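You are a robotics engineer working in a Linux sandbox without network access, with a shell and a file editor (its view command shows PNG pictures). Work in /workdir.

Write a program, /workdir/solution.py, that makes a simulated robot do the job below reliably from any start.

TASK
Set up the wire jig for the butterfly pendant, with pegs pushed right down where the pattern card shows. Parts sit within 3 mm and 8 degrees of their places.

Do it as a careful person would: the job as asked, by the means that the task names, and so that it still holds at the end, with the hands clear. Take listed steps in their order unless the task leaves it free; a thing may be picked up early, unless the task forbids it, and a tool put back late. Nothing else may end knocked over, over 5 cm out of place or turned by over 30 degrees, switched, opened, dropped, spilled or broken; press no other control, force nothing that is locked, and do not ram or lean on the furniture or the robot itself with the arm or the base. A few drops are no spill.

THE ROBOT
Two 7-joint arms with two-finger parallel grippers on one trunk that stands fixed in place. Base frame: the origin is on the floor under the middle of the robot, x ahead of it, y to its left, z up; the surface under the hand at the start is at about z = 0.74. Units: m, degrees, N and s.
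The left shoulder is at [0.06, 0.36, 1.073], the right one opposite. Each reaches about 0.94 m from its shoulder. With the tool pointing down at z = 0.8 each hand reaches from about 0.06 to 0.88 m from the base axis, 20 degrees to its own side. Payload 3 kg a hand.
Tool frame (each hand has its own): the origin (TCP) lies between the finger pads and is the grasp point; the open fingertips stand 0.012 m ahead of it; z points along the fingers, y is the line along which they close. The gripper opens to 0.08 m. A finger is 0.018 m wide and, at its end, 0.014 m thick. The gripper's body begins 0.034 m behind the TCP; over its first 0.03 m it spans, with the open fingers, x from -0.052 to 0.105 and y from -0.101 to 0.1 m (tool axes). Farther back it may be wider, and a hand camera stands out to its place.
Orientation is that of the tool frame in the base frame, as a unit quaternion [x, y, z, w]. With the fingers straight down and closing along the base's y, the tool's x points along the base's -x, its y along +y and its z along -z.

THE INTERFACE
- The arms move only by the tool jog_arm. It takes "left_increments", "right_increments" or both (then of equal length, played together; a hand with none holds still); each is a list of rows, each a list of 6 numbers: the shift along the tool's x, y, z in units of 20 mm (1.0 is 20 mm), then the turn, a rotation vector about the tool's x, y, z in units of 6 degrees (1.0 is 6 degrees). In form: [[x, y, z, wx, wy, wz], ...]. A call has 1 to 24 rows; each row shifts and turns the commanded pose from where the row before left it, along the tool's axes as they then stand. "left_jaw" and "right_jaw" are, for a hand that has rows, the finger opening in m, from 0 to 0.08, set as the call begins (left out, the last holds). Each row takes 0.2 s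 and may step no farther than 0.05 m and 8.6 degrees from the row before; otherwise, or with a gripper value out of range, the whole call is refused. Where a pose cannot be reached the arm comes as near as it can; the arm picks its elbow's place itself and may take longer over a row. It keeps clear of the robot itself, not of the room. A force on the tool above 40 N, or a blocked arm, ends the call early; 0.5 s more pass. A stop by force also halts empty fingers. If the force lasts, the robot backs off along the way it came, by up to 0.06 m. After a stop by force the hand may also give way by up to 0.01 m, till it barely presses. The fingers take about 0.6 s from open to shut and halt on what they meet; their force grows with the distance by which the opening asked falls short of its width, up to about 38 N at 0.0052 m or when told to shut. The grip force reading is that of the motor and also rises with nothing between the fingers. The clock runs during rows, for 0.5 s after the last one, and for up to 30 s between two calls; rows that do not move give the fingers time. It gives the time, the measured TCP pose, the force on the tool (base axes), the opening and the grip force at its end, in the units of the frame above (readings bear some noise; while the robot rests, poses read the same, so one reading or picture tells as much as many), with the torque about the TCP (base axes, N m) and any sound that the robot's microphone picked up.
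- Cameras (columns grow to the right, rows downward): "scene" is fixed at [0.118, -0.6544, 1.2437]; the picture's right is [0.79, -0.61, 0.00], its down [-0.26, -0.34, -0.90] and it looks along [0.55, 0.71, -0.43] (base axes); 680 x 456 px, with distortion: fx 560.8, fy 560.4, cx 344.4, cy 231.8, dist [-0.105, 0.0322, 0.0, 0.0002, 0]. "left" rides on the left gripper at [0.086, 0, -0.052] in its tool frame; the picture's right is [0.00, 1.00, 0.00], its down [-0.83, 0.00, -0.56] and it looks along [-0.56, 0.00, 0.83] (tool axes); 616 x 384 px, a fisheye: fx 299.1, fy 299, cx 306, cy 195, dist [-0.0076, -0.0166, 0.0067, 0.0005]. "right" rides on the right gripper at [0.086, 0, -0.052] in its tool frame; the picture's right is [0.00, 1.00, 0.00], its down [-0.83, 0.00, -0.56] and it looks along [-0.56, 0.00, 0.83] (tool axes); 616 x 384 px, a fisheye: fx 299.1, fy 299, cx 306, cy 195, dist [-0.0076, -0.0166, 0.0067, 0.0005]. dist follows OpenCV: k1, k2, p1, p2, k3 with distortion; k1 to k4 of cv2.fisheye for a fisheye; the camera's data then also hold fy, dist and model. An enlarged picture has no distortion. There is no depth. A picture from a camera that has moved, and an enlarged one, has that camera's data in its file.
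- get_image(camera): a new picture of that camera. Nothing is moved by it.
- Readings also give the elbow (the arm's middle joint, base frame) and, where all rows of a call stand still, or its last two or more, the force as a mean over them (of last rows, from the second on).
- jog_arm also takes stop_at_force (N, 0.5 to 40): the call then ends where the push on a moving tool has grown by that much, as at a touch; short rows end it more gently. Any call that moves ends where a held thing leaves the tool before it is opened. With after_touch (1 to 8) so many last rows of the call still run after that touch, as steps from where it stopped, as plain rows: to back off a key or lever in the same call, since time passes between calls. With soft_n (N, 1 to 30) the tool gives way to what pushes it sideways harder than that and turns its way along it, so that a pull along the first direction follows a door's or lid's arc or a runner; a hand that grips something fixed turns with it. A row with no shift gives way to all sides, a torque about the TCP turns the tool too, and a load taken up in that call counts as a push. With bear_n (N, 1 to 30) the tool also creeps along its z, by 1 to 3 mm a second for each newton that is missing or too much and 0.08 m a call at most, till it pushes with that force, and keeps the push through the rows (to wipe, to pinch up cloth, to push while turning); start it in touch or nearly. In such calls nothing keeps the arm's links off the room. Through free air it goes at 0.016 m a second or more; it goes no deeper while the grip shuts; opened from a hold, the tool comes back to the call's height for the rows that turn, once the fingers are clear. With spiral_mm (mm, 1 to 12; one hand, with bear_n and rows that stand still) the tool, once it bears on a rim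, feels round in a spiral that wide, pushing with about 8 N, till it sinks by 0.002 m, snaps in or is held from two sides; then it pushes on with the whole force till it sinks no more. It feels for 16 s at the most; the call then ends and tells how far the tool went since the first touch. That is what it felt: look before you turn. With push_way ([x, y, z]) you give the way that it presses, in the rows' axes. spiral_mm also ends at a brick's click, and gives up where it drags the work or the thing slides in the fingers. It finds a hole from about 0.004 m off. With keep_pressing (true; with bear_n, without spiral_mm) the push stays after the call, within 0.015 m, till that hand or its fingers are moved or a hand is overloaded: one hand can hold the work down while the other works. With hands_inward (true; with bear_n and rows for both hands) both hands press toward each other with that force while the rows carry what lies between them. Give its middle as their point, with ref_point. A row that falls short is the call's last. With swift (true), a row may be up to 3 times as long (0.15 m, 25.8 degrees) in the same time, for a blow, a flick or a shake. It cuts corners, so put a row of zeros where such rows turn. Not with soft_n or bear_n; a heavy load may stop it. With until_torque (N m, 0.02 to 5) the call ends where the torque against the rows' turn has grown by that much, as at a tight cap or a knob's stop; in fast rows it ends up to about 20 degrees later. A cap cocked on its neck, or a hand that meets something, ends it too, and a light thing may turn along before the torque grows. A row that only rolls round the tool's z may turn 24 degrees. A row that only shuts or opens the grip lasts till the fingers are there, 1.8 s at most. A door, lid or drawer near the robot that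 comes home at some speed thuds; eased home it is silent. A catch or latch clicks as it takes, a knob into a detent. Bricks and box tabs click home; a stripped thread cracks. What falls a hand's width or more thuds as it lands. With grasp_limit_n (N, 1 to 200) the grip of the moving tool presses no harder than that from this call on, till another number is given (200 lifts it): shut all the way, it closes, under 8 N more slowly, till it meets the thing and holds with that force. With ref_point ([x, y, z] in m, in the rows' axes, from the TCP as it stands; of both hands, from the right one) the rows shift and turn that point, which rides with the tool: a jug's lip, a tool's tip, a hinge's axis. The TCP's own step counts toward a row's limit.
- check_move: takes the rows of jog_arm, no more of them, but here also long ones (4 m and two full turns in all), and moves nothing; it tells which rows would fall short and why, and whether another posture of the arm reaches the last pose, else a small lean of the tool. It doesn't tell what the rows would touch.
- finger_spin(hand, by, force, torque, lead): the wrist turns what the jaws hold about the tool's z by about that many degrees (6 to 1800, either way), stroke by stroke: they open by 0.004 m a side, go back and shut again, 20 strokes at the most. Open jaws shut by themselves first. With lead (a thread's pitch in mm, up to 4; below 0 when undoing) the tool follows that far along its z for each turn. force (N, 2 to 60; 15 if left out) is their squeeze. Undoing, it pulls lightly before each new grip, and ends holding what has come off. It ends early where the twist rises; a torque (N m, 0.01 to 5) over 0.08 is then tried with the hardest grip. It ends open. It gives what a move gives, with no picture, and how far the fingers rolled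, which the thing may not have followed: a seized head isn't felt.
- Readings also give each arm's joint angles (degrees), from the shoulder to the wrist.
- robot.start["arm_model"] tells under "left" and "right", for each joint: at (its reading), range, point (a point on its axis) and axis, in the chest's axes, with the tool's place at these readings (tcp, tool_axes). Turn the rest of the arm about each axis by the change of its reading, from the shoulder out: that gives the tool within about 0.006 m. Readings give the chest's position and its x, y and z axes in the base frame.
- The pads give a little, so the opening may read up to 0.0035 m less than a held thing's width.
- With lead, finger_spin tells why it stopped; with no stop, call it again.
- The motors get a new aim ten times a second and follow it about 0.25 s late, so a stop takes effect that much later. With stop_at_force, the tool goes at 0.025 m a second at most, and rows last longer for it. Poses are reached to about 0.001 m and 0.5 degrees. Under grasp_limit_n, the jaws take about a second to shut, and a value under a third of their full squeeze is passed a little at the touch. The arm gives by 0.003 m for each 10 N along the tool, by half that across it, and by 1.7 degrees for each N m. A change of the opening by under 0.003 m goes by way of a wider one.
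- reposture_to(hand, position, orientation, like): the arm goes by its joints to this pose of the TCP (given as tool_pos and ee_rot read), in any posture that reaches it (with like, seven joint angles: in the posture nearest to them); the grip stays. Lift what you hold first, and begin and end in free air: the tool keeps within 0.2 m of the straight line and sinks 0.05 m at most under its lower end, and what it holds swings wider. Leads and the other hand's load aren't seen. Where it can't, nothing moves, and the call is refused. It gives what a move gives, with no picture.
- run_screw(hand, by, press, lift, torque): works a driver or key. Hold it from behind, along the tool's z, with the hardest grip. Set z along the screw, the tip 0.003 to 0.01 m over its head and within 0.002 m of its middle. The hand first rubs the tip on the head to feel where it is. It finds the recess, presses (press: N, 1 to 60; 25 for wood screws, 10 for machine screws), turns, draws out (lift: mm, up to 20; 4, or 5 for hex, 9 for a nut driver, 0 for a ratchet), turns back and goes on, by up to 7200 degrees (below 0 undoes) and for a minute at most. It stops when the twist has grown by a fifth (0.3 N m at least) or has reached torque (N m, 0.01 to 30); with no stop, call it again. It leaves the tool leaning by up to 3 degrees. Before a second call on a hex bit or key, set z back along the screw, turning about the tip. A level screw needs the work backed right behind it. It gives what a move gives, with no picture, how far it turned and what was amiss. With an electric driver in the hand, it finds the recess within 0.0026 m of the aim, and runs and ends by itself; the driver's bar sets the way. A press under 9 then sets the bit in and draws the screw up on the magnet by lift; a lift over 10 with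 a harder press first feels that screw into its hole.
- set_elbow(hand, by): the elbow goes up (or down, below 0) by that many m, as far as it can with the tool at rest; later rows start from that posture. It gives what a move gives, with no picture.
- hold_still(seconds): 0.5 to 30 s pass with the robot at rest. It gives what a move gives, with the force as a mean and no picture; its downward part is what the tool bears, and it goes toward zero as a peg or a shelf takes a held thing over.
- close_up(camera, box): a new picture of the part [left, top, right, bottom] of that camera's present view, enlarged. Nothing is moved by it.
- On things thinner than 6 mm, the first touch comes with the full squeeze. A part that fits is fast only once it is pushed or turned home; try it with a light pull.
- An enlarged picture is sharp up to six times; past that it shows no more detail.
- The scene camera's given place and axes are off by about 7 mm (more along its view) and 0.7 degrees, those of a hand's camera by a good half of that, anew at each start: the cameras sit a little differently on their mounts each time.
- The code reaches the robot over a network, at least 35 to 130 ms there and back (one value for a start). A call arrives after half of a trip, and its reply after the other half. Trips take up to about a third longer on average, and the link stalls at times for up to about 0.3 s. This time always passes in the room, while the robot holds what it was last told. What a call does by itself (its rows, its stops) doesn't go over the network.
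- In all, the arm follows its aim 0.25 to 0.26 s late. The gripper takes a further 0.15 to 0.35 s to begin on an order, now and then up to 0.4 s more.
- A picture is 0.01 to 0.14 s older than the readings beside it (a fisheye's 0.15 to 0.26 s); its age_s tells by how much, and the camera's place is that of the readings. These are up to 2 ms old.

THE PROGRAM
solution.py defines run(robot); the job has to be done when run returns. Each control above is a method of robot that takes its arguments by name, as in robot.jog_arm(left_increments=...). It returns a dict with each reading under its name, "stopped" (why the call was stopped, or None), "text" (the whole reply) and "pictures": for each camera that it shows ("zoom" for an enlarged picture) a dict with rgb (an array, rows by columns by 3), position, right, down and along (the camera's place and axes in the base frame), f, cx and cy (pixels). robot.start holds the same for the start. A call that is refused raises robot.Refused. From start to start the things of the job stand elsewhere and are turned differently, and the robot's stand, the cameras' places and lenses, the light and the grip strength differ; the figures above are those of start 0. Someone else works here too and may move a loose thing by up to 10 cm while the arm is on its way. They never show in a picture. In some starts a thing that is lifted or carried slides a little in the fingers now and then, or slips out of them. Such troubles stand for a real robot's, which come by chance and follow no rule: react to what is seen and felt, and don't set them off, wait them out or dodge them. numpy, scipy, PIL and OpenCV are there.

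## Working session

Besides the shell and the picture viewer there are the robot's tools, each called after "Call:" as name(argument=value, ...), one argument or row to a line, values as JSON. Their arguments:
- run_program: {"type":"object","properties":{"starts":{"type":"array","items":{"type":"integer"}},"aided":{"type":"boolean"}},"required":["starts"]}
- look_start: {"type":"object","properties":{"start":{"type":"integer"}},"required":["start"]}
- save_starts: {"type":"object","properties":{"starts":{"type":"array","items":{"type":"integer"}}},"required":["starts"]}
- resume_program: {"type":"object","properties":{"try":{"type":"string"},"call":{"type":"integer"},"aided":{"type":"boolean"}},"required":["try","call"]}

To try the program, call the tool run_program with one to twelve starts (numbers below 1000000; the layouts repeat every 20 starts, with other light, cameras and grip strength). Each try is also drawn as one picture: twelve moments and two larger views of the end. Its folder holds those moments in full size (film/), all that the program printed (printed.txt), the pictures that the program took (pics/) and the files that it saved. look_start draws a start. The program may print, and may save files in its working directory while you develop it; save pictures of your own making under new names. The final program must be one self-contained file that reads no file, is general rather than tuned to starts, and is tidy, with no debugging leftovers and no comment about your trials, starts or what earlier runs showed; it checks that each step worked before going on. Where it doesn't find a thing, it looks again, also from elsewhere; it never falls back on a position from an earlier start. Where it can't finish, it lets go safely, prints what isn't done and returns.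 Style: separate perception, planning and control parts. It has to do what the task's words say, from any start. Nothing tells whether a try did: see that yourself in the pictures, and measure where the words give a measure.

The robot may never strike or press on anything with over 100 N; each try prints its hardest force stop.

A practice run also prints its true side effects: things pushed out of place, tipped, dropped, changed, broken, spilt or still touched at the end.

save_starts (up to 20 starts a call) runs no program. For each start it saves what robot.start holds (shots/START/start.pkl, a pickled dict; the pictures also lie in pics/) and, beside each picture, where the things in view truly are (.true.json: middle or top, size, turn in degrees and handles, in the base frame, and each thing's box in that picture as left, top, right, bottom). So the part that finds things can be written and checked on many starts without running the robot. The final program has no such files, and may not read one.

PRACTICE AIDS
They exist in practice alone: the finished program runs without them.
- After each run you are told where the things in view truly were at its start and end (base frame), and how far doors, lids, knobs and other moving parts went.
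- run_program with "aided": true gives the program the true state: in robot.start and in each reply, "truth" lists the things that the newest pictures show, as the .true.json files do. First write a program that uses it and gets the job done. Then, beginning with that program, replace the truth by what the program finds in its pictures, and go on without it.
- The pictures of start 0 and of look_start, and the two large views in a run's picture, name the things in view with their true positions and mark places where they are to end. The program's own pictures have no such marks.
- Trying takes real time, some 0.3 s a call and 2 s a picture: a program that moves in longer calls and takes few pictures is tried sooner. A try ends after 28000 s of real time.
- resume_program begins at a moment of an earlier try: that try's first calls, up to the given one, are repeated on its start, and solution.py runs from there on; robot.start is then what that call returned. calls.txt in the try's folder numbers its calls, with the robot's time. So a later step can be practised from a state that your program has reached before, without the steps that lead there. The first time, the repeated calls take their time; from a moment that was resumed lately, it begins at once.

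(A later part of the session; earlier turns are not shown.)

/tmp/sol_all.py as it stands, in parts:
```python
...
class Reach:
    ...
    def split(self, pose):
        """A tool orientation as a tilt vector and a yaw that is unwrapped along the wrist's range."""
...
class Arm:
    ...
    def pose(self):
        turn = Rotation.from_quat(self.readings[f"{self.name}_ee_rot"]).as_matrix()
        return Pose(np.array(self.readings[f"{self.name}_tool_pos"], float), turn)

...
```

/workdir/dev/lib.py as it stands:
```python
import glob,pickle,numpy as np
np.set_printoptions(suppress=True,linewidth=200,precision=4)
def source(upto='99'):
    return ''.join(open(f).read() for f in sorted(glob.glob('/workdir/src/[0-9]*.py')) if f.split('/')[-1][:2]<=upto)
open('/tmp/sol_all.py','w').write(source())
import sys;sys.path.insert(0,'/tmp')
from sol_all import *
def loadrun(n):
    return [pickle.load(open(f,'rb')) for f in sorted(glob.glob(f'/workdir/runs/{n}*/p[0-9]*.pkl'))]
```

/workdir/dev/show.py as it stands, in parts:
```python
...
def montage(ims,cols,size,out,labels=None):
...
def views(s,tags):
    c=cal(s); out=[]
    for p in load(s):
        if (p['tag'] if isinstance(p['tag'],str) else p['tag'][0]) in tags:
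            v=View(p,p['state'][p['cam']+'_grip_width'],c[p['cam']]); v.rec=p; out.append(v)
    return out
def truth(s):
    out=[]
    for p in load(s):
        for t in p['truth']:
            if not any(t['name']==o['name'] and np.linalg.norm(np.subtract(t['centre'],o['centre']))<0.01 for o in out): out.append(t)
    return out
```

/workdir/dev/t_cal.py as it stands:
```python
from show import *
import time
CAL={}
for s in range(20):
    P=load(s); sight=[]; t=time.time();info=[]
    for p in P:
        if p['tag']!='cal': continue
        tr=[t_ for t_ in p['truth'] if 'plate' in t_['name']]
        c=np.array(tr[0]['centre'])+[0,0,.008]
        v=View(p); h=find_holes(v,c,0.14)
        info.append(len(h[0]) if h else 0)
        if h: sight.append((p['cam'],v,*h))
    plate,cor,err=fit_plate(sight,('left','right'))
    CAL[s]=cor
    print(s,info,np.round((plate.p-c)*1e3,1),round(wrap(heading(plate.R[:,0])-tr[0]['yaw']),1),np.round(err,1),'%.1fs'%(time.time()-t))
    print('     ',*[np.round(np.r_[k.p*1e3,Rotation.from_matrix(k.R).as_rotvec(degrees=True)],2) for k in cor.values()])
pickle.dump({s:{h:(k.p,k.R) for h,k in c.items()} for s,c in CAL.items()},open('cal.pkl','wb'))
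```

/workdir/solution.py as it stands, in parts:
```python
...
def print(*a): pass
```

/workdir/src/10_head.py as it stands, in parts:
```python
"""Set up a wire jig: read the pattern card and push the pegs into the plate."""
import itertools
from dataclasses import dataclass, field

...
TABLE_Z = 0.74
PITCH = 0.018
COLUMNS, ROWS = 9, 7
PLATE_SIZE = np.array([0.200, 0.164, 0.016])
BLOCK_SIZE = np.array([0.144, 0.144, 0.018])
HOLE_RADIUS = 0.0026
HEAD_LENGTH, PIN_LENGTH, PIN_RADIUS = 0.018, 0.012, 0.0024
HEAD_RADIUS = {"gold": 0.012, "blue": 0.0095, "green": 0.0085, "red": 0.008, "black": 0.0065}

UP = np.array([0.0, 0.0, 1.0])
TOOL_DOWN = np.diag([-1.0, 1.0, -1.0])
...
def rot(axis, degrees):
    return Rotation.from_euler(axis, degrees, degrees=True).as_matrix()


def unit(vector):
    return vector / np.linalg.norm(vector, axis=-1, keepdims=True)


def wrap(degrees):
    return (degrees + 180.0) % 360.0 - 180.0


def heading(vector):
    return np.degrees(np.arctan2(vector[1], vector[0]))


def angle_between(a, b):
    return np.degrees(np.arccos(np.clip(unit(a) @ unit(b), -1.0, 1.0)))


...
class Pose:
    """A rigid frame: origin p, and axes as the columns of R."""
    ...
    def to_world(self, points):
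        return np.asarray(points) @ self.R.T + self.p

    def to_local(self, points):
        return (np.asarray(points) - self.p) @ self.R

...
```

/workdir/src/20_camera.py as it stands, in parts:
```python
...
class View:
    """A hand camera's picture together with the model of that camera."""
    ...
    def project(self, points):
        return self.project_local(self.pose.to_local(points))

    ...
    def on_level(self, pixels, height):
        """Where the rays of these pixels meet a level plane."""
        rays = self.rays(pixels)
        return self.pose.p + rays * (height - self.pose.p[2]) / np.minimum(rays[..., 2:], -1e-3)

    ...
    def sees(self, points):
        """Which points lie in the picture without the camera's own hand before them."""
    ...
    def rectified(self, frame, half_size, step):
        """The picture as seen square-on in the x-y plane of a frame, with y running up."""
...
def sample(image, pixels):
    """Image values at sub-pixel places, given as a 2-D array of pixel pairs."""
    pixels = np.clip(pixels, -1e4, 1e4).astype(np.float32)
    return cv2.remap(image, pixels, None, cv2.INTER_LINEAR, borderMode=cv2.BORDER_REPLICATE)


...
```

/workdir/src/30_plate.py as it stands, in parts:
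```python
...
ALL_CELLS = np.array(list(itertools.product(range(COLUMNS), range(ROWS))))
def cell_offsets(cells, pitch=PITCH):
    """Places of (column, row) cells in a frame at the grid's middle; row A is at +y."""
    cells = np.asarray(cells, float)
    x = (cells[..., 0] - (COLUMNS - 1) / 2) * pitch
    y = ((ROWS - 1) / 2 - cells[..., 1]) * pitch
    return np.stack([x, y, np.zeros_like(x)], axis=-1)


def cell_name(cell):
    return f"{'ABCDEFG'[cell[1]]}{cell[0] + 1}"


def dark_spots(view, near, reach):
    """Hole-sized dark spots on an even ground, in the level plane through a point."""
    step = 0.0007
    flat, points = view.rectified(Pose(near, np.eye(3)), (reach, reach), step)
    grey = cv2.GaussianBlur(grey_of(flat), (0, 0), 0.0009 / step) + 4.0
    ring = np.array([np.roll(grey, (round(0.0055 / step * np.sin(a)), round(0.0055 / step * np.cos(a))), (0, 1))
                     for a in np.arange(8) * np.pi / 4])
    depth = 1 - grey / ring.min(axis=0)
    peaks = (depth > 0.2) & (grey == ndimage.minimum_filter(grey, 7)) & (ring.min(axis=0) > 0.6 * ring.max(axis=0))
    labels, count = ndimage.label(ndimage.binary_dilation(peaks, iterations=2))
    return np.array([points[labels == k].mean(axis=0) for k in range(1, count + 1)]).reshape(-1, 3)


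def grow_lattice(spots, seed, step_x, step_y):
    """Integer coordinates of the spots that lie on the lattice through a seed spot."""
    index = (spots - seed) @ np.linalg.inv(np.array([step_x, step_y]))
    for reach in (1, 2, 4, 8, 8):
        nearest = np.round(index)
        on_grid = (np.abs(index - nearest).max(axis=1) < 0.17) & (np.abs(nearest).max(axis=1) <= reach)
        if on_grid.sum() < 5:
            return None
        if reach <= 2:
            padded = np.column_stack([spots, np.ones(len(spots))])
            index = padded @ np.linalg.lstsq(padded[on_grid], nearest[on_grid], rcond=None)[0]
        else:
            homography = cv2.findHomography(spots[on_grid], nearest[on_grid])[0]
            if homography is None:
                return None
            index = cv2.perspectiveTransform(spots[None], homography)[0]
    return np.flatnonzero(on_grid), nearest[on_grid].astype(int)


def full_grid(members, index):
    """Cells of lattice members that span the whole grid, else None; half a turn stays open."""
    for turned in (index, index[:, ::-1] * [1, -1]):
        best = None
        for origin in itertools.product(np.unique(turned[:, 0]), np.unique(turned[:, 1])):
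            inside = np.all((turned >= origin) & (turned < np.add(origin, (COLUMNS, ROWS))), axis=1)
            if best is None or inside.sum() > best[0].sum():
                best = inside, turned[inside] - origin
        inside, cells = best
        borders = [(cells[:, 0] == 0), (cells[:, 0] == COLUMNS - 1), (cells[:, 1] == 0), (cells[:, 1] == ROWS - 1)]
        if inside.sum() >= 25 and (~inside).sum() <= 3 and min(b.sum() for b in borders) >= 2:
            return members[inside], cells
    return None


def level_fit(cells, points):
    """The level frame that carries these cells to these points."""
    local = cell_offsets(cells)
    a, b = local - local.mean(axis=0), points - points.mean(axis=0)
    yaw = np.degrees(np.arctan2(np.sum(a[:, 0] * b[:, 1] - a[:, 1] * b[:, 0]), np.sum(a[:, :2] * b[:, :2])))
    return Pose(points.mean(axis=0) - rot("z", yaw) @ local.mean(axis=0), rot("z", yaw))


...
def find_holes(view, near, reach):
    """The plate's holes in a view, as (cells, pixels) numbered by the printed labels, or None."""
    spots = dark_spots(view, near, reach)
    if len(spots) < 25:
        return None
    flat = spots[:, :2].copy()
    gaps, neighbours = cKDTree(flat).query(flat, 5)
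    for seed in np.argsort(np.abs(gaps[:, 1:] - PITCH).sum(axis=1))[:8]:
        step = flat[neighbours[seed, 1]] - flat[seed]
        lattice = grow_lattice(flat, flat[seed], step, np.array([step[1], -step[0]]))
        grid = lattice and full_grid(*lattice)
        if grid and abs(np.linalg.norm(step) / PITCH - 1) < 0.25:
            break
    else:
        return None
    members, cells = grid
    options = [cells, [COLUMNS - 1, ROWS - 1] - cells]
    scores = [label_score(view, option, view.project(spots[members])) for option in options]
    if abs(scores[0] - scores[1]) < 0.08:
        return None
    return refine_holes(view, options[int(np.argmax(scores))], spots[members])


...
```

View /workdir/dev/v1.png

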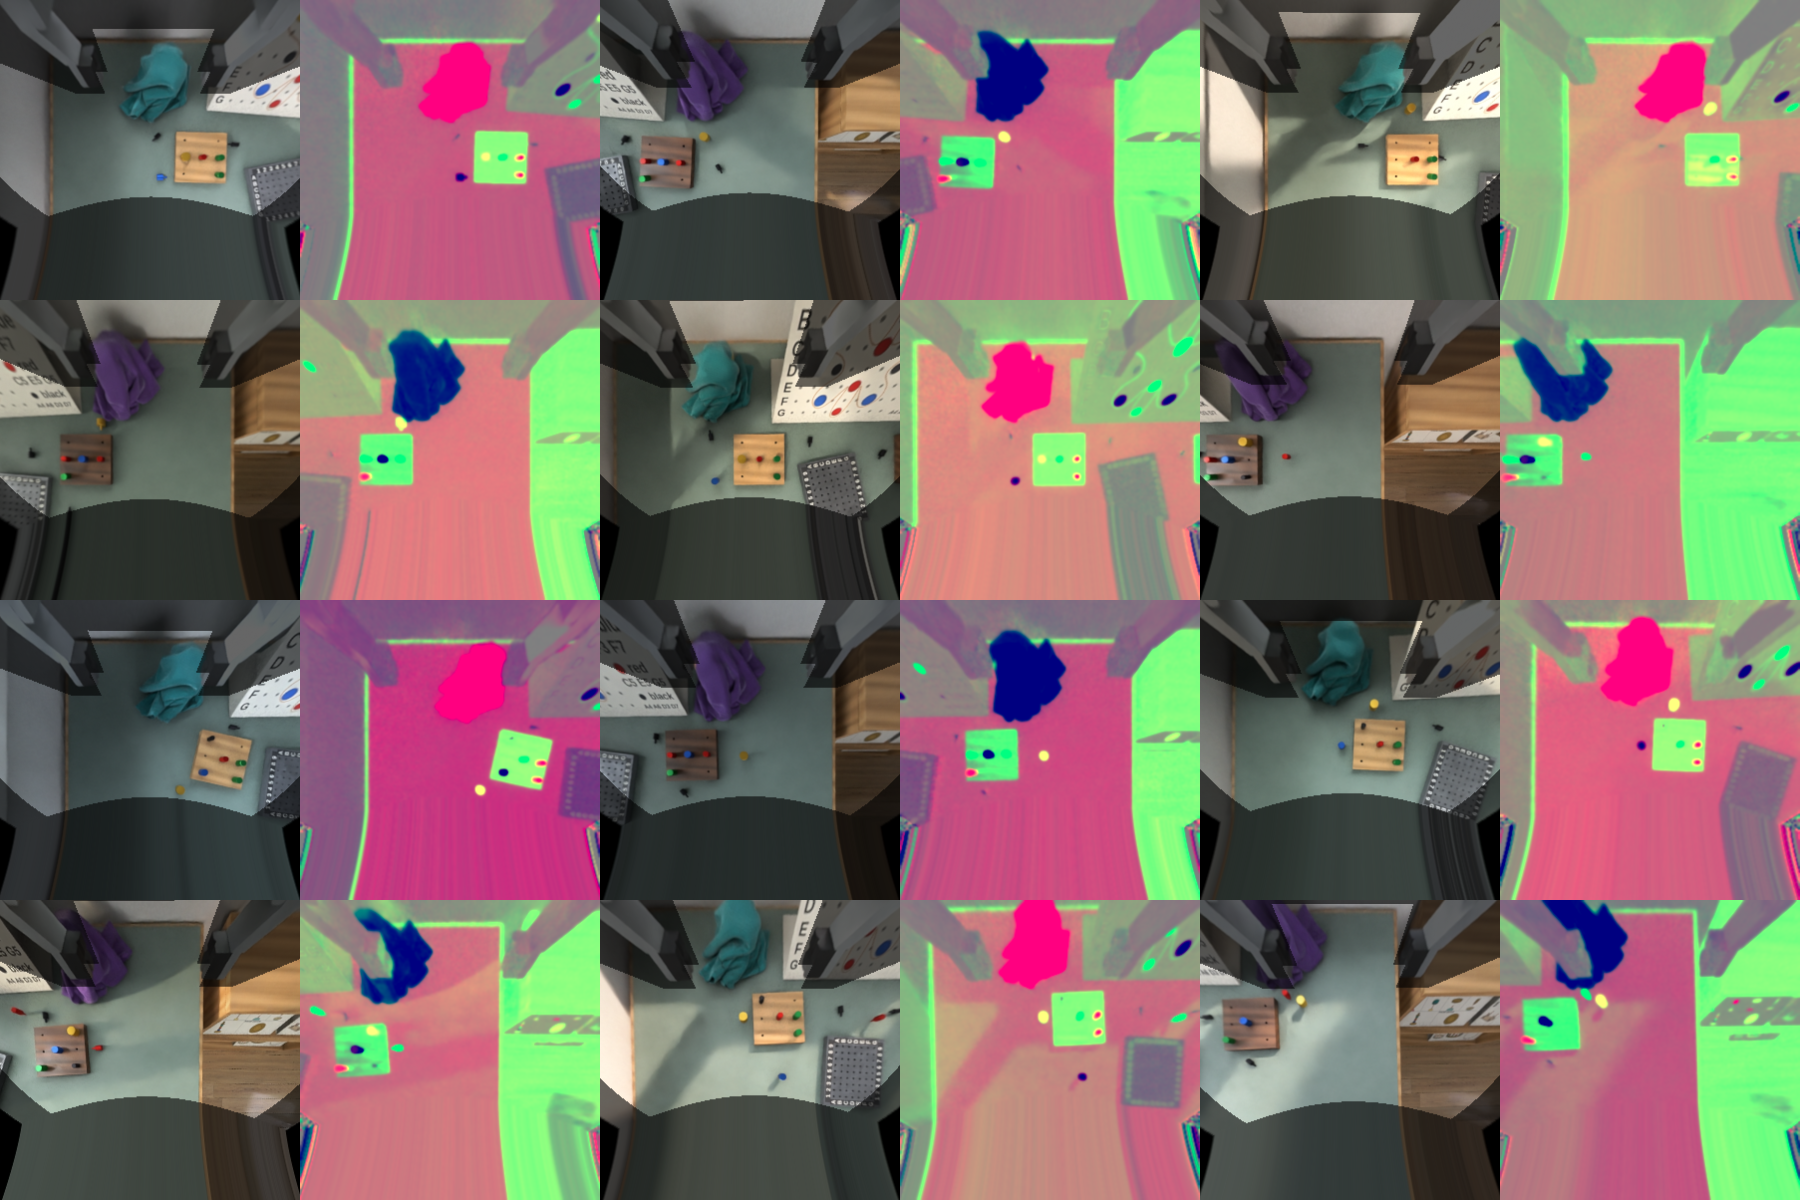

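```bash
cd /workdir && python - <<'EOF'
s=open('src/10_head.py').read()
s=s.replace('''HOLE_RADIUS = 0.0026
''','''HOLE_RADIUS = 0.0026
CARD_PITCH, CARD_SLOPE, CARD_GRID_HEIGHT = 0.0297, 60.0, 0.112
CARD_EDGES = np.array([[-0.168, -0.122], [0.252, 0.178]])
''')
open('src/10_head.py','w').write(s)

s=open('src/20_camera.py').read()
s+='''def ramp(values, zero, one):
    return np.clip((values - zero) / (one - zero), 0.0, 1.0)


def tints(rgb):
    """How green and how warm each pixel is, whatever its brightness."""
    red, green, blue = np.moveaxis(rgb.astype(np.float32) + 3.0, -1, 0)
    mean = (red + green + blue) / 3
    return (green - (red + blue) / 2) / mean, (red - blue) / mean


class Patch:
    """The surroundings of a point in a view, redrawn square-on for matching outlines."""

    def __init__(self, view, point, half_size, step):
        along = unit(point - view.pose.p)
        right = unit(np.cross(view.pose.R[:, 1], along))
        self.camera = Pose(view.pose.p, np.column_stack([right, np.cross(along, right), along]))
        self.rgb, self.points = view.rectified(Pose(point, self.camera.R * [1, -1, -1]), (half_size, half_size), step)
        self.focal = np.linalg.norm(point - view.pose.p) / step
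        self.middle = half_size / step
        self.seen = view.sees(self.points)
        self.weight = None

    def weigh(self, likeness):
        """Pixels count for or against an outline by their likeness to the thing sought."""
        self.weight = ((2 * likeness - 1) * self.seen).astype(np.float32)
        return self

    def cover(self, parts):
        """Mask of the pixels covered by convex parts, each given by its corner points."""
        mask = np.zeros(self.seen.shape, np.uint8)
        for part in parts:
            local = self.camera.to_local(part)
            pixels = local[:, :2] / np.maximum(local[:, 2:], 0.01) * self.focal + self.middle
            pixels -= 0.4 * np.sign(pixels - pixels.mean(axis=0))
            cv2.fillConvexPoly(mask, cv2.convexHull(np.round(pixels * 16).astype(np.int32)), 1, cv2.LINE_8, 4)
        return mask

    def score(self, parts):
        mask = self.cover(parts)
        return cv2.mean(self.weight, mask)[0] * cv2.countNonZero(mask)

    def agreement(self, parts, rim):
        """From -1 to 1: the outline is filled, and a rim of so many pixels round it is empty."""
        mask = self.cover(parts)
        grown = [cv2.dilate(mask, np.ones((2 * size + 1,) * 2, np.uint8)) for size in (rim // 2, rim // 2 + rim)]
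        inside, around = self.weight[mask > 0], self.weight[grown[1] > grown[0]]
        if np.count_nonzero(inside) < 0.35 * inside.size + 1:
            return 0.0
        return (inside.sum() - 2 * np.maximum(around, 0).sum()) / np.count_nonzero(inside)


def best_near(score, start, steps):
    """Parameters near a start that give the highest score."""
    start, steps = np.asarray(start, float), np.asarray(steps, float)
    simplex = np.vstack([np.zeros(len(start)), np.eye(len(start))])
    for scale in (1.0, -0.4):
        found = minimize(lambda x: -score(start + x * steps), simplex[0], method="Nelder-Mead",
                         options={"initial_simplex": scale * simplex, "xatol": 0.03, "fatol": np.inf, "maxfev": 250})
        start = start + found.x * steps
    return start


'''
open('src/20_camera.py','w').write(s)

s=open('src/30_plate.py').read()
a=s.index('def dark_spots');b=s.index('def grow_lattice')
s=s[:a]+'''def dark_spots(view, frame, half_size, pitch, contrast):
    """Small dark spots on an even ground in the x-y plane of a frame, in that frame."""
    flat, points = view.rectified(frame, half_size, pitch / 26)
    shade = cv2.GaussianBlur(flat[..., 0].astype(np.float32), (0, 0), 1.3) + 4.0
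    ring = np.array([np.roll(shade, (round(8 * np.sin(a)), round(8 * np.cos(a))), (0, 1))
                     for a in np.arange(8) * np.pi / 4])
    darkest = ring.min(axis=0)
    peaks = (shade < (1 - contrast) * darkest) & (shade == ndimage.minimum_filter(shade, 7))
    peaks &= darkest > 0.6 * ring.max(axis=0)
    middles = cv2.connectedComponentsWithStats(cv2.dilate(peaks.astype(np.uint8), np.ones((5, 5))))[3][1:]
    columns, rows = np.round(middles).astype(int).T
    return frame.to_local(points[rows, columns])


'''+s[b:]
a=s.index('def level_fit')
s=s[:a]+'''def find_grid(spots, pitch):
    """Indices and cells of the spots that form a whole grid of about this pitch, or None."""
    if len(spots) < 25:
        return None
    flat = spots[:, :2].copy()
    gaps, neighbours = cKDTree(flat).query(flat, 5)
    unevenness = np.ptp(gaps[:, 1:], axis=1) + 0.2 * np.abs(gaps[:, 1] - pitch)
    for seed in np.argsort(unevenness)[:10]:
        step = flat[neighbours[seed, 1]] - flat[seed]
        lattice = grow_lattice(flat, flat[seed], step, np.array([step[1], -step[0]]))
        grid = lattice and full_grid(*lattice)
        if grid and 0.65 < np.linalg.norm(step) / pitch < 1.45:
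            return grid
    return None


'''+s[a:]
a=s.index('    spots = dark_spots(view, near, reach)');b=s.index('    options = [cells')
s=s[:a]+'''    spots = near + dark_spots(view, Pose(near, np.eye(3)), (reach, reach), PITCH, 0.2)
    grid = find_grid(spots, PITCH)
    if grid is None:
        return None
    members, cells = grid
'''+s[b:]
open('src/30_plate.py','w').write(s)
EOF
cat > src/35_card.py <<'EOF'
# ----------------------------------------------------------------------------
# Perception: the pattern card
# ----------------------------------------------------------------------------

CARD_INKS = {None: (1.0, 1.0, 1.0), "gold": (0.95, 0.78, 0.33), "blue": (0.22, 0.42, 0.9),
             "red": (0.87, 0.22, 0.22), "green": (0.2, 0.65, 0.33), "black": (0.22, 0.22, 0.24)}


def card_frame(place, yaw, slope=CARD_SLOPE):
    """Frame at the middle of the card's grid: x along the rows, y up the card."""
    return Pose(np.asarray(place, float), rot("z", yaw - 90) @ rot("x", slope))


def card_corners(card):
    return card.to_world([(x, y, 0.0) for x, y in itertools.product(*CARD_EDGES.T)])


def find_card(view):
    """The card's frame from the grid of dots printed on it, or None."""
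    guess = card_frame(view.on_level(view.centre, TABLE_Z + CARD_GRID_HEIGHT), heading(view.pose.R[:, 2]))
    spots = dark_spots(view, guess, (0.35, 0.2), CARD_PITCH, 0.07)
    grid = find_grid(spots, CARD_PITCH)
    if grid is None:
        return None
    members, cells = grid
    if np.cov(spots[members, 1], cells[:, 1])[0, 1] > 0:
        cells = [COLUMNS - 1, ROWS - 1] - cells
    pixels = view.project(guess.to_world(spots[members]))

    def errors(x):
        return (view.project(card_frame(x[:3], *x[3:]).to_world(cell_offsets(cells, CARD_PITCH))) - pixels).ravel()

    fit = least_squares(errors, [*guess.p, heading(view.pose.R[:, 2]), CARD_SLOPE], loss="soft_l1", f_scale=0.5)
    stands_on_table = abs(fit.x[2] - guess.p[2]) < 0.008
    return card_frame(fit.x[:3], *fit.x[3:]) if stands_on_table and np.median(np.abs(fit.fun)) < 1 else None


def read_pattern(view, card):
    """Peg colour for each cell that bears a disc, or None if some cell is unclear."""
    angles = np.arange(12) * np.pi / 6
    ring = CARD_PITCH * np.column_stack([np.cos(angles), np.sin(angles), np.zeros(12)])
    middles = cell_offsets(ALL_CELLS, CARD_PITCH)[:, None]
    if not view.sees(card.to_world(middles)).all():
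        return None
    ink = np.median(sample(view.rgb, view.project(card.to_world(middles + 0.2 * ring))), axis=1)
    paper = np.percentile(sample(view.rgb, view.project(card.to_world(middles + 0.72 * ring))), 70, axis=1)
    misfit = np.linalg.norm((ink / (paper + 1))[:, None] - np.array(list(CARD_INKS.values())), axis=2)
    ranked = np.sort(misfit, axis=1)
    if np.any(ranked[:, 0] > 0.8 * ranked[:, 1]):
        return None
    colours = [list(CARD_INKS)[k] for k in misfit.argmin(axis=1)]
    return {tuple(cell): colour for cell, colour in zip(ALL_CELLS.tolist(), colours) if colour} or None


EOF
cd dev && cat > t_card.py <<'EOF'
from show import *
import time
for s in range(20):
    out=[]
    for v in views(s,['card']):
        t=time.time();c=find_card(v)
        if c is None: out.append('NONE');continue
        p=read_pattern(v,c)
        out.append(f"{np.round(c.p,4)} {heading(c.R[:,0])+90:.1f} {angle_between(c.R[:,2],UP):.1f} "+(''.join(sorted(cell_name(k)+n[0] for k,n in p.items()))=='A4bA6bB2gB8gC5rD3bD7bE5rF3bF7bG5r' and 'ok' or 'BAD' if p else 'unread'))
    print(s,*out,'%.2f'%(time.time()-t))
EOF
python t_card.py
```

```text
0 NONE NONE 0.04
1 NONE NONE 0.03
2 NONE NONE 0.03
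3 NONE NONE 0.04
4 NONE NONE 0.05
5 NONE NONE 0.03
6 NONE NONE 0.04
7 NONE NONE 0.03
8 NONE NONE 0.03
9 NONE NONE 0.03
10 NONE NONE 0.03
11 NONE NONE 0.03
12 NONE NONE 0.04
13 NONE NONE 0.03
14 NONE NONE 0.03
15 NONE NONE 0.03
16 NONE NONE 0.03
17 NONE NONE 0.04
18 NONE NONE 0.04
19 NONE NONE 0.04
```

```bash
cd /workdir/dev && python -c "
from show import *
v=views(1,['card'])[0]
guess = card_frame(v.on_level(v.centre, TABLE_Z + CARD_GRID_HEIGHT), heading(v.pose.R[:, 2]));print(guess)
spots = dark_spots(v, guess, (0.35, 0.2), CARD_PITCH, 0.07);print(len(spots))
im=v.rectified(guess,(0.35,0.2),CARD_PITCH/26)[0].copy()
for p in spots: cv2.circle(im,(int((p[0]+.35)/CARD_PITCH*26),int((.2-p[1])/CARD_PITCH*26)),5,(255,0,255),1)
g=find_grid(spots,CARD_PITCH);print(g and len(g[0]))
montage([im],1,900,'v1.png')
"
```

```text
Pose(p=array([0.8526, 0.0443, 0.852 ]), R=array([[-0.007 ,  0.5   , -0.866 ],
       [-1.    , -0.0035,  0.006 ],
       [ 0.    ,  0.866 ,  0.5   ]]))
129
None
```

View /workdir/dev/v1.png

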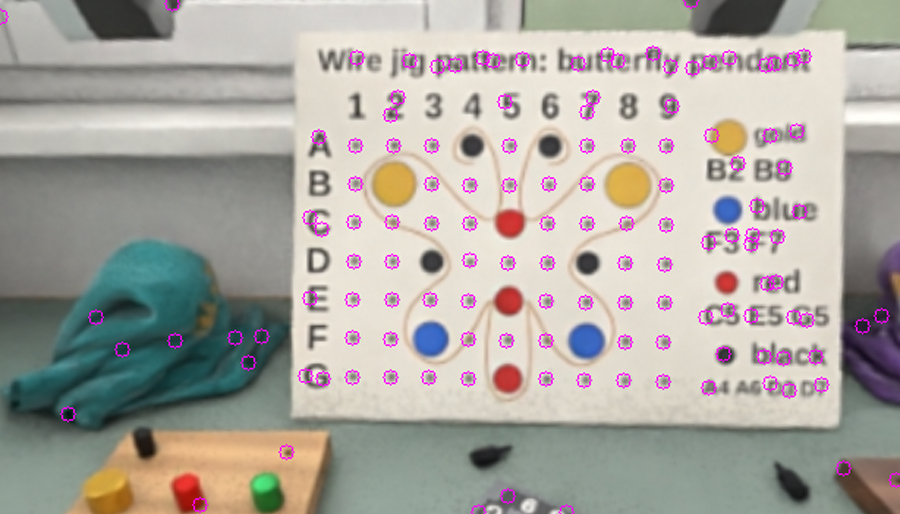

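```bash
cd /workdir && python - <<'EOF'
s=open('src/30_plate.py').read()
s=s.replace("    peaks &= darkest > 0.6 * ring.max(axis=0)\n","    peaks &= ring.max(axis=0) - darkest < 0.8 * (darkest - shade)\n")
s=s.replace("np.arange(8) * np.pi / 4])","np.arange(12) * np.pi / 6])")
s=s.replace("(~inside).sum() <= 3","(~inside).sum() <= 5")
open('src/30_plate.py','w').write(s)
s=open('dev/t_cal.py').read().replace("View(p)","View(p,0.08)");open('dev/t_cal.py','w').write(s)
EOF
cd dev; python t_card.py; python t_cal.py | grep -v '^  ' | cut -c1-60
```

```text
0 [0.861  0.0792 0.852 ] -4.8 60.0 ok [0.8593 0.0806 0.854 ] -4.9 60.0 ok 0.03
1 [ 0.8422 -0.0014  0.8517] -1.9 60.2 ok [ 0.8427 -0.0014  0.8535] -2.1 60.2 ok 0.03
2 [0.8517 0.0905 0.8523] 2.1 59.9 ok [0.8508 0.0902 0.8523] 2.2 59.7 ok 0.03
3 [0.8506 0.0348 0.853 ] 2.8 60.2 ok [0.8502 0.0348 0.8522] 2.8 59.6 ok 0.03
4 [0.9373 0.0312 0.8518] 0.2 59.9 ok [0.9361 0.0348 0.8502] -0.3 59.4 ok 0.03
5 [0.8334 0.1156 0.8518] -0.7 59.9 ok [0.8337 0.1149 0.8515] -0.8 59.9 ok 0.03
6 [0.8374 0.11   0.8516] 0.2 60.0 ok [0.837  0.1096 0.8518] 0.2 59.7 ok 0.03
7 [0.8371 0.1816 0.8521] 1.3 60.1 ok NONE 0.03
8 [0.8619 0.1571 0.8512] 4.5 59.7 ok [0.8615 0.1556 0.8512] 4.6 59.6 ok 0.03
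9 [0.8464 0.1152 0.8521] 2.2 60.1 ok [0.8466 0.1135 0.8525] 2.5 59.4 ok 0.03
10 [ 0.835  -0.0019  0.8519] 2.7 59.8 ok [ 0.8356 -0.0011  0.8522] 2.7 60.1 ok 0.03
11 [0.8486 0.0854 0.8525] -0.6 60.1 ok [0.8485 0.085  0.8528] -0.5 60.2 ok 0.03
12 [0.8536 0.1087 0.8534] -1.5 60.1 ok [0.8524 0.1087 0.8542] -1.5 59.9 ok 0.03
13 [0.8606 0.1679 0.8526] -2.9 59.9 ok [0.8602 0.168  0.852 ] -3.0 59.9 ok 0.03
14 [0.8541 0.0173 0.8519] 0.9 59.9 ok [0.8541 0.0168 0.8523] 1.0 60.0 ok 0.03
15 [0.916  0.1272 0.852 ] 2.4 60.1 ok [0.9183 0.1239 0.8512] 3.1 60.0 ok 0.02
16 [0.8828 0.1567 0.8507] 0.9 59.8 ok [0.8818 0.1576 0.852 ] 1.0 59.9 ok 0.02
17 [ 0.9016 -0.0006  0.8513] -1.8 59.8 unread [0.9019 0.     0.8514] -2.1 60.2 ok 0.03
18 [0.9588 0.1491 0.8498] 1.8 60.7 ok [0.9532 0.1537 0.8465] 1.2 59.0 ok 0.03
19 [0.91   0.1558 0.8502] 4.4 59.8 ok [0.9086 0.1556 0.8524] 4.4 60.2 ok 0.03
0 [63, 63, 63, 63, 63, 63, 62, 63] [-0.2 -0.3 -0.9] -0.2 [0.
1 [63, 63, 63, 63, 63, 63, 63, 63] [-0.3  0.1  0.1] 0.0 [0.2
2 [63, 63, 63, 63, 63, 62, 63, 63] [-0.5  0.5  0.8] 0.4 [0.2
3 [63, 63, 56, 60, 63, 63, 63, 63] [-0.  -0.2 -0.3] -0.0 [0.
4 [63, 63, 58, 62, 63, 62, 62, 63] [ 0.1  0.7 -1. ] -0.0 [0.
5 [63, 63, 63, 63, 63, 63, 63, 63] [ 0.1  0.9 -0.1] -0.3 [0.
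6 [63, 63, 63, 63, 63, 63, 63, 63] [-0.7  0.2  0.1] 0.1 [0.3
7 [63, 63, 63, 61, 63, 62, 62, 63] [0.5 0.7 0.1] 0.6 [0.1 0.
8 [63, 63, 63, 63, 63, 63, 63, 63] [-0.5  0.  -0.2] -0.3 [0.
9 [63, 63, 63, 63, 63, 63, 63, 63] [-0.3  0.6 -0.4] -0.7 [0.
10 [63, 63, 63, 63, 63, 63, 63, 63] [ 0.1  0.8 -0.3] -0.2 [0
11 [63, 63, 62, 63, 63, 63, 63, 63] [ 0.3 -0.6 -0.5] -0.2 [0
12 [63, 63, 63, 63, 63, 63, 63, 63] [-0.1  0.6  0. ] -0.3 [0
13 [63, 63, 62, 63, 63, 63, 62, 63] [ 0.3  0.3 -0.3] -0.2 [0
14 [63, 63, 48, 56, 63, 62, 61, 63] [-0.5  0.8  0.3] 0.5 [0.
15 [63, 63, 63, 63, 63, 63, 63, 63] [ 0.5 -0.1 -0.9] -1.0 [0
16 [63, 63, 63, 63, 63, 60, 63, 63] [ 0.4 -0.3  0.1] 0.3 [0.
17 [63, 63, 59, 62, 63, 63, 63, 63] [0.3 0.7 0.3] -0.1 [0.1 
18 [63, 63, 63, 63, 63, 63, 63, 63] [ 0.2 -0.1 -0.1] 0.8 [0.
19 [63, 63, 63, 63, 63, 63, 63, 63] [ 0.2 -0.4 -0.1] 0.5 [0.
```

```bash
cd /workdir && cat > src/40_pegs.py <<'EOF'
# ----------------------------------------------------------------------------
# Perception: pegs
# ----------------------------------------------------------------------------

# Middle hue, half the span of hues, and the saturations from which a pixel begins to count and counts fully.
PEG_PAINT = {"gold": (51, 15.5, 0.42, 0.62), "blue": (219, 19, 0.35, 0.65),
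             "green": (134, 22, 0.4, 0.65), "red": (0, 12, 0.5, 0.75)}


def circle(centre, axis, radius, count=20):
    first = unit(np.cross(axis, np.eye(3)[np.argmin(np.abs(axis))]))
    angles = np.arange(count)[:, None] * 2 * np.pi / count
    return centre + radius * (np.cos(angles) * first + np.sin(angles) * np.cross(axis, first))


@dataclass(eq=False)
class Peg:
    """A peg by its shoulder, where the pin leaves the head, and its axis towards the pin's tip."""
    colour: str
    shoulder: np.ndarray
    axis: np.ndarray

    @property
    def radius(self):
        return HEAD_RADIUS[self.colour]

    @property
    def middle(self):
        return self.at(-HEAD_LENGTH / 2)

    @property
    def upright(self):
        return self.axis[2] < -0.9

    @property
    def lying(self):
        return abs(self.axis[2]) <= 0.9

    def at(self, distance):
        return self.shoulder + distance * self.axis

    def carried_by(self, motion):
        return Peg(self.colour, motion.to_world(self.shoulder), motion.R @ self.axis)

    def parts(self):
        ring = circle(0.0, self.axis, 1.0)
        head = [(-HEAD_LENGTH, self.radius - 0.0008), (0.0008 - HEAD_LENGTH, self.radius), (0.0, self.radius)]
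        pin = [(0.0, PIN_RADIUS), (PIN_LENGTH - 0.002, PIN_RADIUS), (PIN_LENGTH, PIN_RADIUS / 2)]
        return [np.vstack([self.at(along) + radius * ring for along, radius in part]) for part in (head, pin)]


def paint_likeness(rgb, colour, ground=None):
    """From 0 to 1, how much each pixel looks like a peg of this colour."""
    hue, saturation, value = cv2.split(cv2.cvtColor(rgb.astype(np.float32) / 255, cv2.COLOR_RGB2HSV))
    if colour == "black":
        shade = value * (1 + 3 * np.clip(tints(rgb)[0], -0.03, 0.12))
        limit = np.clip(0.62 * (np.percentile(shade, 35) if ground is None else ground), 0.15, 0.34)
        return ramp(shade, 1.25 * limit, 0.75 * limit) * ramp(saturation * value, 0.13, 0.07)
    middle, span, pale, full = PEG_PAINT[colour]
    if colour == "gold":
        saturation = saturation + 0.15 * ramp(hue, 48, 56) * ramp(value, 0.9, 1.0)
    return ramp(np.abs(wrap(hue - middle)), span + 2.5, span - 2.5) * ramp(saturation, pale, full) * ramp(value, 0.06, 0.14)


def peg_patch(view, colour, point, step, slabs=()):
    """A patch weighted for a peg; where a slab may hide the peg, its absence is no evidence."""
    patch = Patch(view, point, 0.036, step)
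    patch.weigh(paint_likeness(patch.rgb, colour))
    for slab in slabs:
        if not slab.covers(point):
            hidden = patch.cover([slab.corners()[:4]]) > 0
            patch.weight[hidden] = np.maximum(patch.weight[hidden], 0.0)
    return patch


def resting_peg(colour, stance, floor, place):
    """A peg at rest on a floor with its head's middle over place[:2], lying towards place[2] degrees."""
    height, axis = {"seated": (HEAD_LENGTH / 2, -UP), "on its pin": (HEAD_LENGTH / 2 + PIN_LENGTH, -UP),
                    "on its head": (HEAD_LENGTH / 2, UP), "lying": (HEAD_RADIUS[colour], None)}[stance]
    if axis is None:
        axis = np.array([np.cos(np.radians(place[2])), np.sin(np.radians(place[2])), 0.0])
    return Peg(colour, np.array([place[0], place[1], floor + height]) + axis * HEAD_LENGTH / 2, axis)


def fit_peg(patches, colour, stances):
    """The peg that best explains the patches, among these (stance, floor) pairs."""
    def score(peg):
        parts = peg.parts()
        return sum(patch.score(parts) for patch in patches)

    first = patches[0]
    offsets = np.linalg.norm(np.indices(first.seen.shape) - first.middle, axis=0) / first.middle
    blurred = cv2.GaussianBlur(np.maximum(first.weight, 0), (0, 0), 0.7 * HEAD_RADIUS[colour] / 0.036 * first.middle)
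    ray = first.points.reshape(-1, 3)[np.argmax(blurred * (1 - 0.3 * offsets ** 2))] - first.camera.p
    fits = []
    for stance, floor in stances:
        build = functools.partial(resting_peg, colour, stance, floor)
        start = (first.camera.p + ray * (build(np.zeros(3)).middle[2] - first.camera.p[2]) / ray[2])[:2]
        if stance == "lying":
            yaw = max(range(0, 360, 12), key=lambda yaw: score(build([*start, yaw])))
            starts = [[*start, yaw], [*start, yaw + 180]]
        else:
            starts = [start]
        fits += [build(best_near(lambda x: score(build(x)), x, [0.002, 0.002, 10][:len(x)])) for x in starts]
    return max(fits, key=score)


def stances_near(point, slabs):
    """The ways in which a peg could rest near a point."""
    floors = [slab.frame.p[2] for slab in slabs if slab.covers(point, 0.008)]
    stances = [("seated", floor) for floor in floors]
    if not any(slab.covers(point, -0.008) for slab in slabs):
        floors.append(TABLE_Z)
    return stances + list(itertools.product(("on its pin", "on its head", "lying"), floors))


def steepness(view, point):
    return angle_between(point - view.pose.p, -UP)


def coloured_spots(view, colour):
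    """Points at peg height where a view shows a peg-sized blob of this colour."""
    below = np.array([*view.pose.p[:2], TABLE_Z + 0.015])
    flat, points = view.rectified(Pose(below, np.eye(3)), (0.3, 0.3), 0.0015)
    ground = cv2.medianBlur(np.ascontiguousarray(flat[..., 1]), 41) / 255 * 1.2
    likeness = (paint_likeness(flat, colour, ground) * view.sees(points)).astype(np.float32)
    size = HEAD_RADIUS[colour] / 0.0015
    blob = cv2.GaussianBlur(likeness, (0, 0), 0.6 * size) - cv2.GaussianBlur(likeness, (0, 0), 2.5 * size)
    return points[(blob > 0.3) & (blob == ndimage.maximum_filter(blob, 15))]


def find_pegs(views, slabs, in_the_open):
    """All pegs that at least two views agree on; in_the_open(view, point) rules out hidden places."""
    spots = [(steepness(view, point), colour, view, point) for view in views for colour in HEAD_RADIUS
             for point in coloured_spots(view, colour) if in_the_open(view, point)]
    pegs = []
    for angle, colour, view, point in sorted(spots, key=lambda spot: spot[0]):
        ray = unit(point - view.pose.p)
        if angle > 45 or any(np.linalg.norm(np.cross(peg.middle - point, ray)) < 0.013 for peg in pegs):
            continue
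        others = sorted((other for other in views if other is not view and other.sees(point) and in_the_open(other, point)),
                        key=lambda other: steepness(other, point))
        patches = [peg_patch(v, colour, point, 0.0005, slabs) for v in [view] + others[:2]]
        peg = fit_peg(patches, colour, stances_near(point, slabs))
        agreements = sorted(patch.agreement(peg.parts(), 4) for patch in patches)
        peg.dbg = agreements, patches
        if len(patches) > 1 and agreements[-2] > 0.25 and all(np.linalg.norm(peg.middle - p.middle) > 0.011 for p in pegs):
            pegs.append(peg)
    return pegs


EOF
cat > src/45_scene.py <<'EOF'
# ----------------------------------------------------------------------------
# Perception: peg blocks and everything else on the table
# ----------------------------------------------------------------------------

@dataclass(eq=False)
class Slab:
    """The plate or a peg block; its frame lies in the middle of its top face."""
    frame: Pose
    size: np.ndarray

    def corners(self):
        shares = [(x, y, z) for z in (0, -1) for x in (-0.5, 0.5) for y in (-0.5, 0.5)]
        return self.frame.to_world(shares * self.size)

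    def covers(self, points, margin=0.0):
        return np.all(np.abs(self.frame.to_local(points)[..., :2]) < self.size[:2] / 2 + margin, axis=-1)


def level_grid(step, height):
    x, y = np.meshgrid(np.arange(*WORK_AREA[0], step), np.arange(*WORK_AREA[1], step), indexing="ij")
    return np.dstack([x, y, np.full_like(x, height)])


def wood_likeness(rgb):
    green, warm = tints(rgb)
    return ramp(warm - green, 0.0, 0.25)


def block_at(place):
    return Slab(Pose(np.array([*place[:2], TABLE_Z + BLOCK_SIZE[2]]), rot("z", place[2])), BLOCK_SIZE)


def fit_block(views, place):
    """The wooden block that the views show near (x, y, yaw), or None."""
    middle = block_at(place).frame.p
    patches = [Patch(view, middle, 0.14, 0.001) for view in views]
    for patch in patches:
        patch.weigh(wood_likeness(patch.rgb))
    block = block_at(best_near(lambda x: sum(patch.score([block_at(x).corners()]) for patch in patches),
                               place, [0.005, 0.005, 4]))
    return block if max(patch.agreement([block.corners()], 6) for patch in patches) > 0.5 else None


def find_blocks(views):
    points = level_grid(0.004, TABLE_Z + BLOCK_SIZE[2])
    seen = np.array([view.sees(points) for view in views])
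    wood = np.array([wood_likeness(sample(view.rgb, view.project(points))) for view in views])
    mask = ((wood * seen).sum(axis=0) > 0.6 * seen.sum(axis=0) + 0.1).astype(np.uint8)
    blocks = []
    for outline in cv2.findContours(mask, cv2.RETR_LIST, cv2.CHAIN_APPROX_SIMPLE)[0]:
        (column, row), sides, angle = cv2.minAreaRect(outline)
        if np.abs(np.multiply(sides, 0.004) - BLOCK_SIZE[:2]).max() < 0.03:
            middle = points[int(row), int(column)]
            above = sorted((view for view in views if view.sees(middle)), key=lambda view: steepness(view, middle))
            blocks.append(above and fit_block(above[:3], [*middle[:2], -angle]))
    return [block for block in blocks if block]


def behind_card(card, eye, points, margin=0.0):
    """Whether the card stands between an eye and the points."""
    eye, points = card.to_local(eye), card.to_local(points)
    depth = np.minimum(points[..., 2:], -1e-9)
    crossing = (eye + (points - eye) * eye[2] / (eye[2] - depth))[..., :2]
    on_card = np.all((crossing > CARD_EDGES[0] - margin) & (crossing < CARD_EDGES[1] + margin), axis=-1)
    return on_card & (points[..., 2] < 0)


def free_pixels(view, card, slabs):
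    """Mask of the pixels that show the bare table, the card or a slab."""
    pixels = np.dstack(np.meshgrid(*map(np.arange, view.size)))
    floor = view.on_level(pixels, TABLE_Z)
    green, warm = tints(cv2.GaussianBlur(view.rgb, (0, 0), 1.0))
    table = (green > 0.03) & (green < 0.2) & (np.abs(warm) < 0.4) & view.sees(floor)
    usual_green, usual_warm = (np.median(tint[table]) if table.any() else 0.0 for tint in (green, warm))
    free = (green > 0.4 * usual_green) & (green < usual_green + 0.08) & (np.abs(warm - usual_warm) < 0.25)
    plain = (np.abs(green) < 0.1) & (np.abs(warm) < 0.35)
    free |= behind_card(card, view.pose.p, floor, -0.02) | behind_card(card, view.pose.p, floor, 0.005) & plain
    for slab in slabs:
        free |= slab.covers(floor, 0.005) | slab.covers(view.on_level(pixels, slab.frame.p[2]), 0.005)
    return free.astype(np.uint8)


def clutter_heights(views, card, slabs):
    """Heights of whatever else stands about: space is carved out wherever a view sees through it."""
    points = level_grid(CLUTTER_STEP, TABLE_Z)
    masks = [free_pixels(view, card, slabs) for view in views]
    solid = np.any([view.sees(points) for view in views], axis=0)
    heights = np.zeros(solid.shape)
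    for height in np.arange(0.005, 0.2, 0.01):
        layer = points[solid][None] + height * UP
        if not layer.size:
            break
        solid[solid] = ~np.any([view.sees(layer) & (sample(mask, view.project(layer)) > 0)
                                for view, mask in zip(views, masks)], axis=0)[0]
        if height < 0.01:
            solid = ndimage.binary_dilation(ndimage.binary_erosion(solid, iterations=4), iterations=9, mask=solid)
        heights[solid] = height + 0.005
    return heights


EOF
python - <<'EOF'
s=open('/workdir/src/10_head.py').read()
s=s.replace("import itertools\n","import functools\nimport itertools\n")
s=s.replace("UP = np.array","WORK_AREA = ((0.25, 1.1), (-0.75, 0.85))\nCLUTTER_STEP = 0.005\n\nUP = np.array")
open('/workdir/src/10_head.py','w').write(s)
EOF
cd dev && cat > t_scene.py <<'EOF'
from show import *
import time
def tplate(T):
    pl=[t for t in T if 'plate' in t['name']][0];return Slab(Pose(np.array(pl['centre'])+[0,0,.008],rot('z',pl['yaw'])),PLATE_SIZE)
def match(peg,T):
    c=peg.at(-0.003);L=[t for t in T if t['name']==peg.colour+' jig peg']
    t=min(L,key=lambda t:np.linalg.norm(c-t['centre']));return t,(c-t['centre'])*1e3
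if __name__=='__main__':
  ims=[];W={}
  for s in map(int,sys.argv[1:]) if len(sys.argv)>1 else range(20):
    T=truth(s);V=views(s,['survey']);C=views(s,['card']);card=find_card(C[0]);t0=time.time()
    blocks=find_blocks(V);t1=time.time()
    be=[]
    for b in blocks:
        t=min([t for t in T if 'block' in t['name']],key=lambda t:np.linalg.norm(b.frame.p-t['centre']))
        be.append(np.round([*(b.frame.p-t['centre'])[:2]*1e3,(heading(b.frame.R[:,0])-t['yaw']+45)%90-45],1))
    slabs=blocks+[tplate(T)]
    H=clutter_heights(V+C,card,slabs);t2=time.time();ims.append(H[::-1,::-1]*1200)
    core=ndimage.binary_erosion(H>0,iterations=2)
    def in_open(v,p):
        i=np.round((p[:2]-[WORK_AREA[0][0],WORK_AREA[1][0]])/CLUTTER_STEP).astype(int)
        return np.all((i>=0)&(i<core.shape)) and not core[tuple(i)] and not behind_card(card,v.pose.p,p)
    pegs=find_pegs(V,slabs,in_open);t3=time.time()
    print(s,*be,len(pegs),'times %.1f %.1f %.1f'%(t1-t0,t2-t1,t3-t2),'minagree %.2f'%min(p.dbg[0][-2] for p in pegs))
    used=[]
    for p in pegs:
        t,e=match(p,T);used.append(t)
        ye=(heading(p.axis)-t['yaw'])%180-90 if p.lying else 0
        if np.abs(e).max()>2 or abs(ye)>8: print('   ',p.colour,p.middle,p.axis,np.round(e,1),round(ye),t['tilt'],np.round(p.dbg[0],2))
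        del p.dbg
    for t in T:
        if 'jig peg' in t['name'] and t not in used: print('    MISSED',t['name'],t['centre'])
    W[s]=dict(card=card,blocks=blocks,plate=slabs[-1],H=H,pegs=pegs)
  montage(ims,5,380,'v1.png')
  if len(sys.argv)==1: pickle.dump(W,open('worlds.pkl','wb'))
EOF
python t_scene.py
```

```text
Traceback (most recent call last):
  File "/workdir/dev/t_scene.py", line 18, in <module>
    H=clutter_heights(V+C,card,slabs);t2=time.time();ims.append(H[::-1,::-1]*1200)
  File "/tmp/sol_all.py", line 715, in clutter_heights
    solid[solid] = ~np.any([view.sees(layer) & (sample(mask, view.project(layer)) > 0)
                                                ~~~~~~^^^^^^^^^^^^^^^^^^^^^^^^^^^
  File "/tmp/sol_all.py", line 159, in sample
    return cv2.remap(image, pixels, None, cv2.INTER_LINEAR, borderMode=cv2.BORDER_REPLICATE)
           ~~~~~~~~~^^^^^^^^^^^^^^^^^^^^^^^^^^^^^^^^^^^^^^^^^^^^^^^^^^^^^^^^^^^^^^^^^^^^^^^^
cv2.error: OpenCV(4.12.0) /io/opencv/modules/imgproc/src/imgwarp.cpp:1713: error: (-215:Assertion failed) dst.cols < SHRT_MAX && dst.rows < SHRT_MAX && src.cols < SHRT_MAX && src.rows < SHRT_MAX in function 'remap'
```

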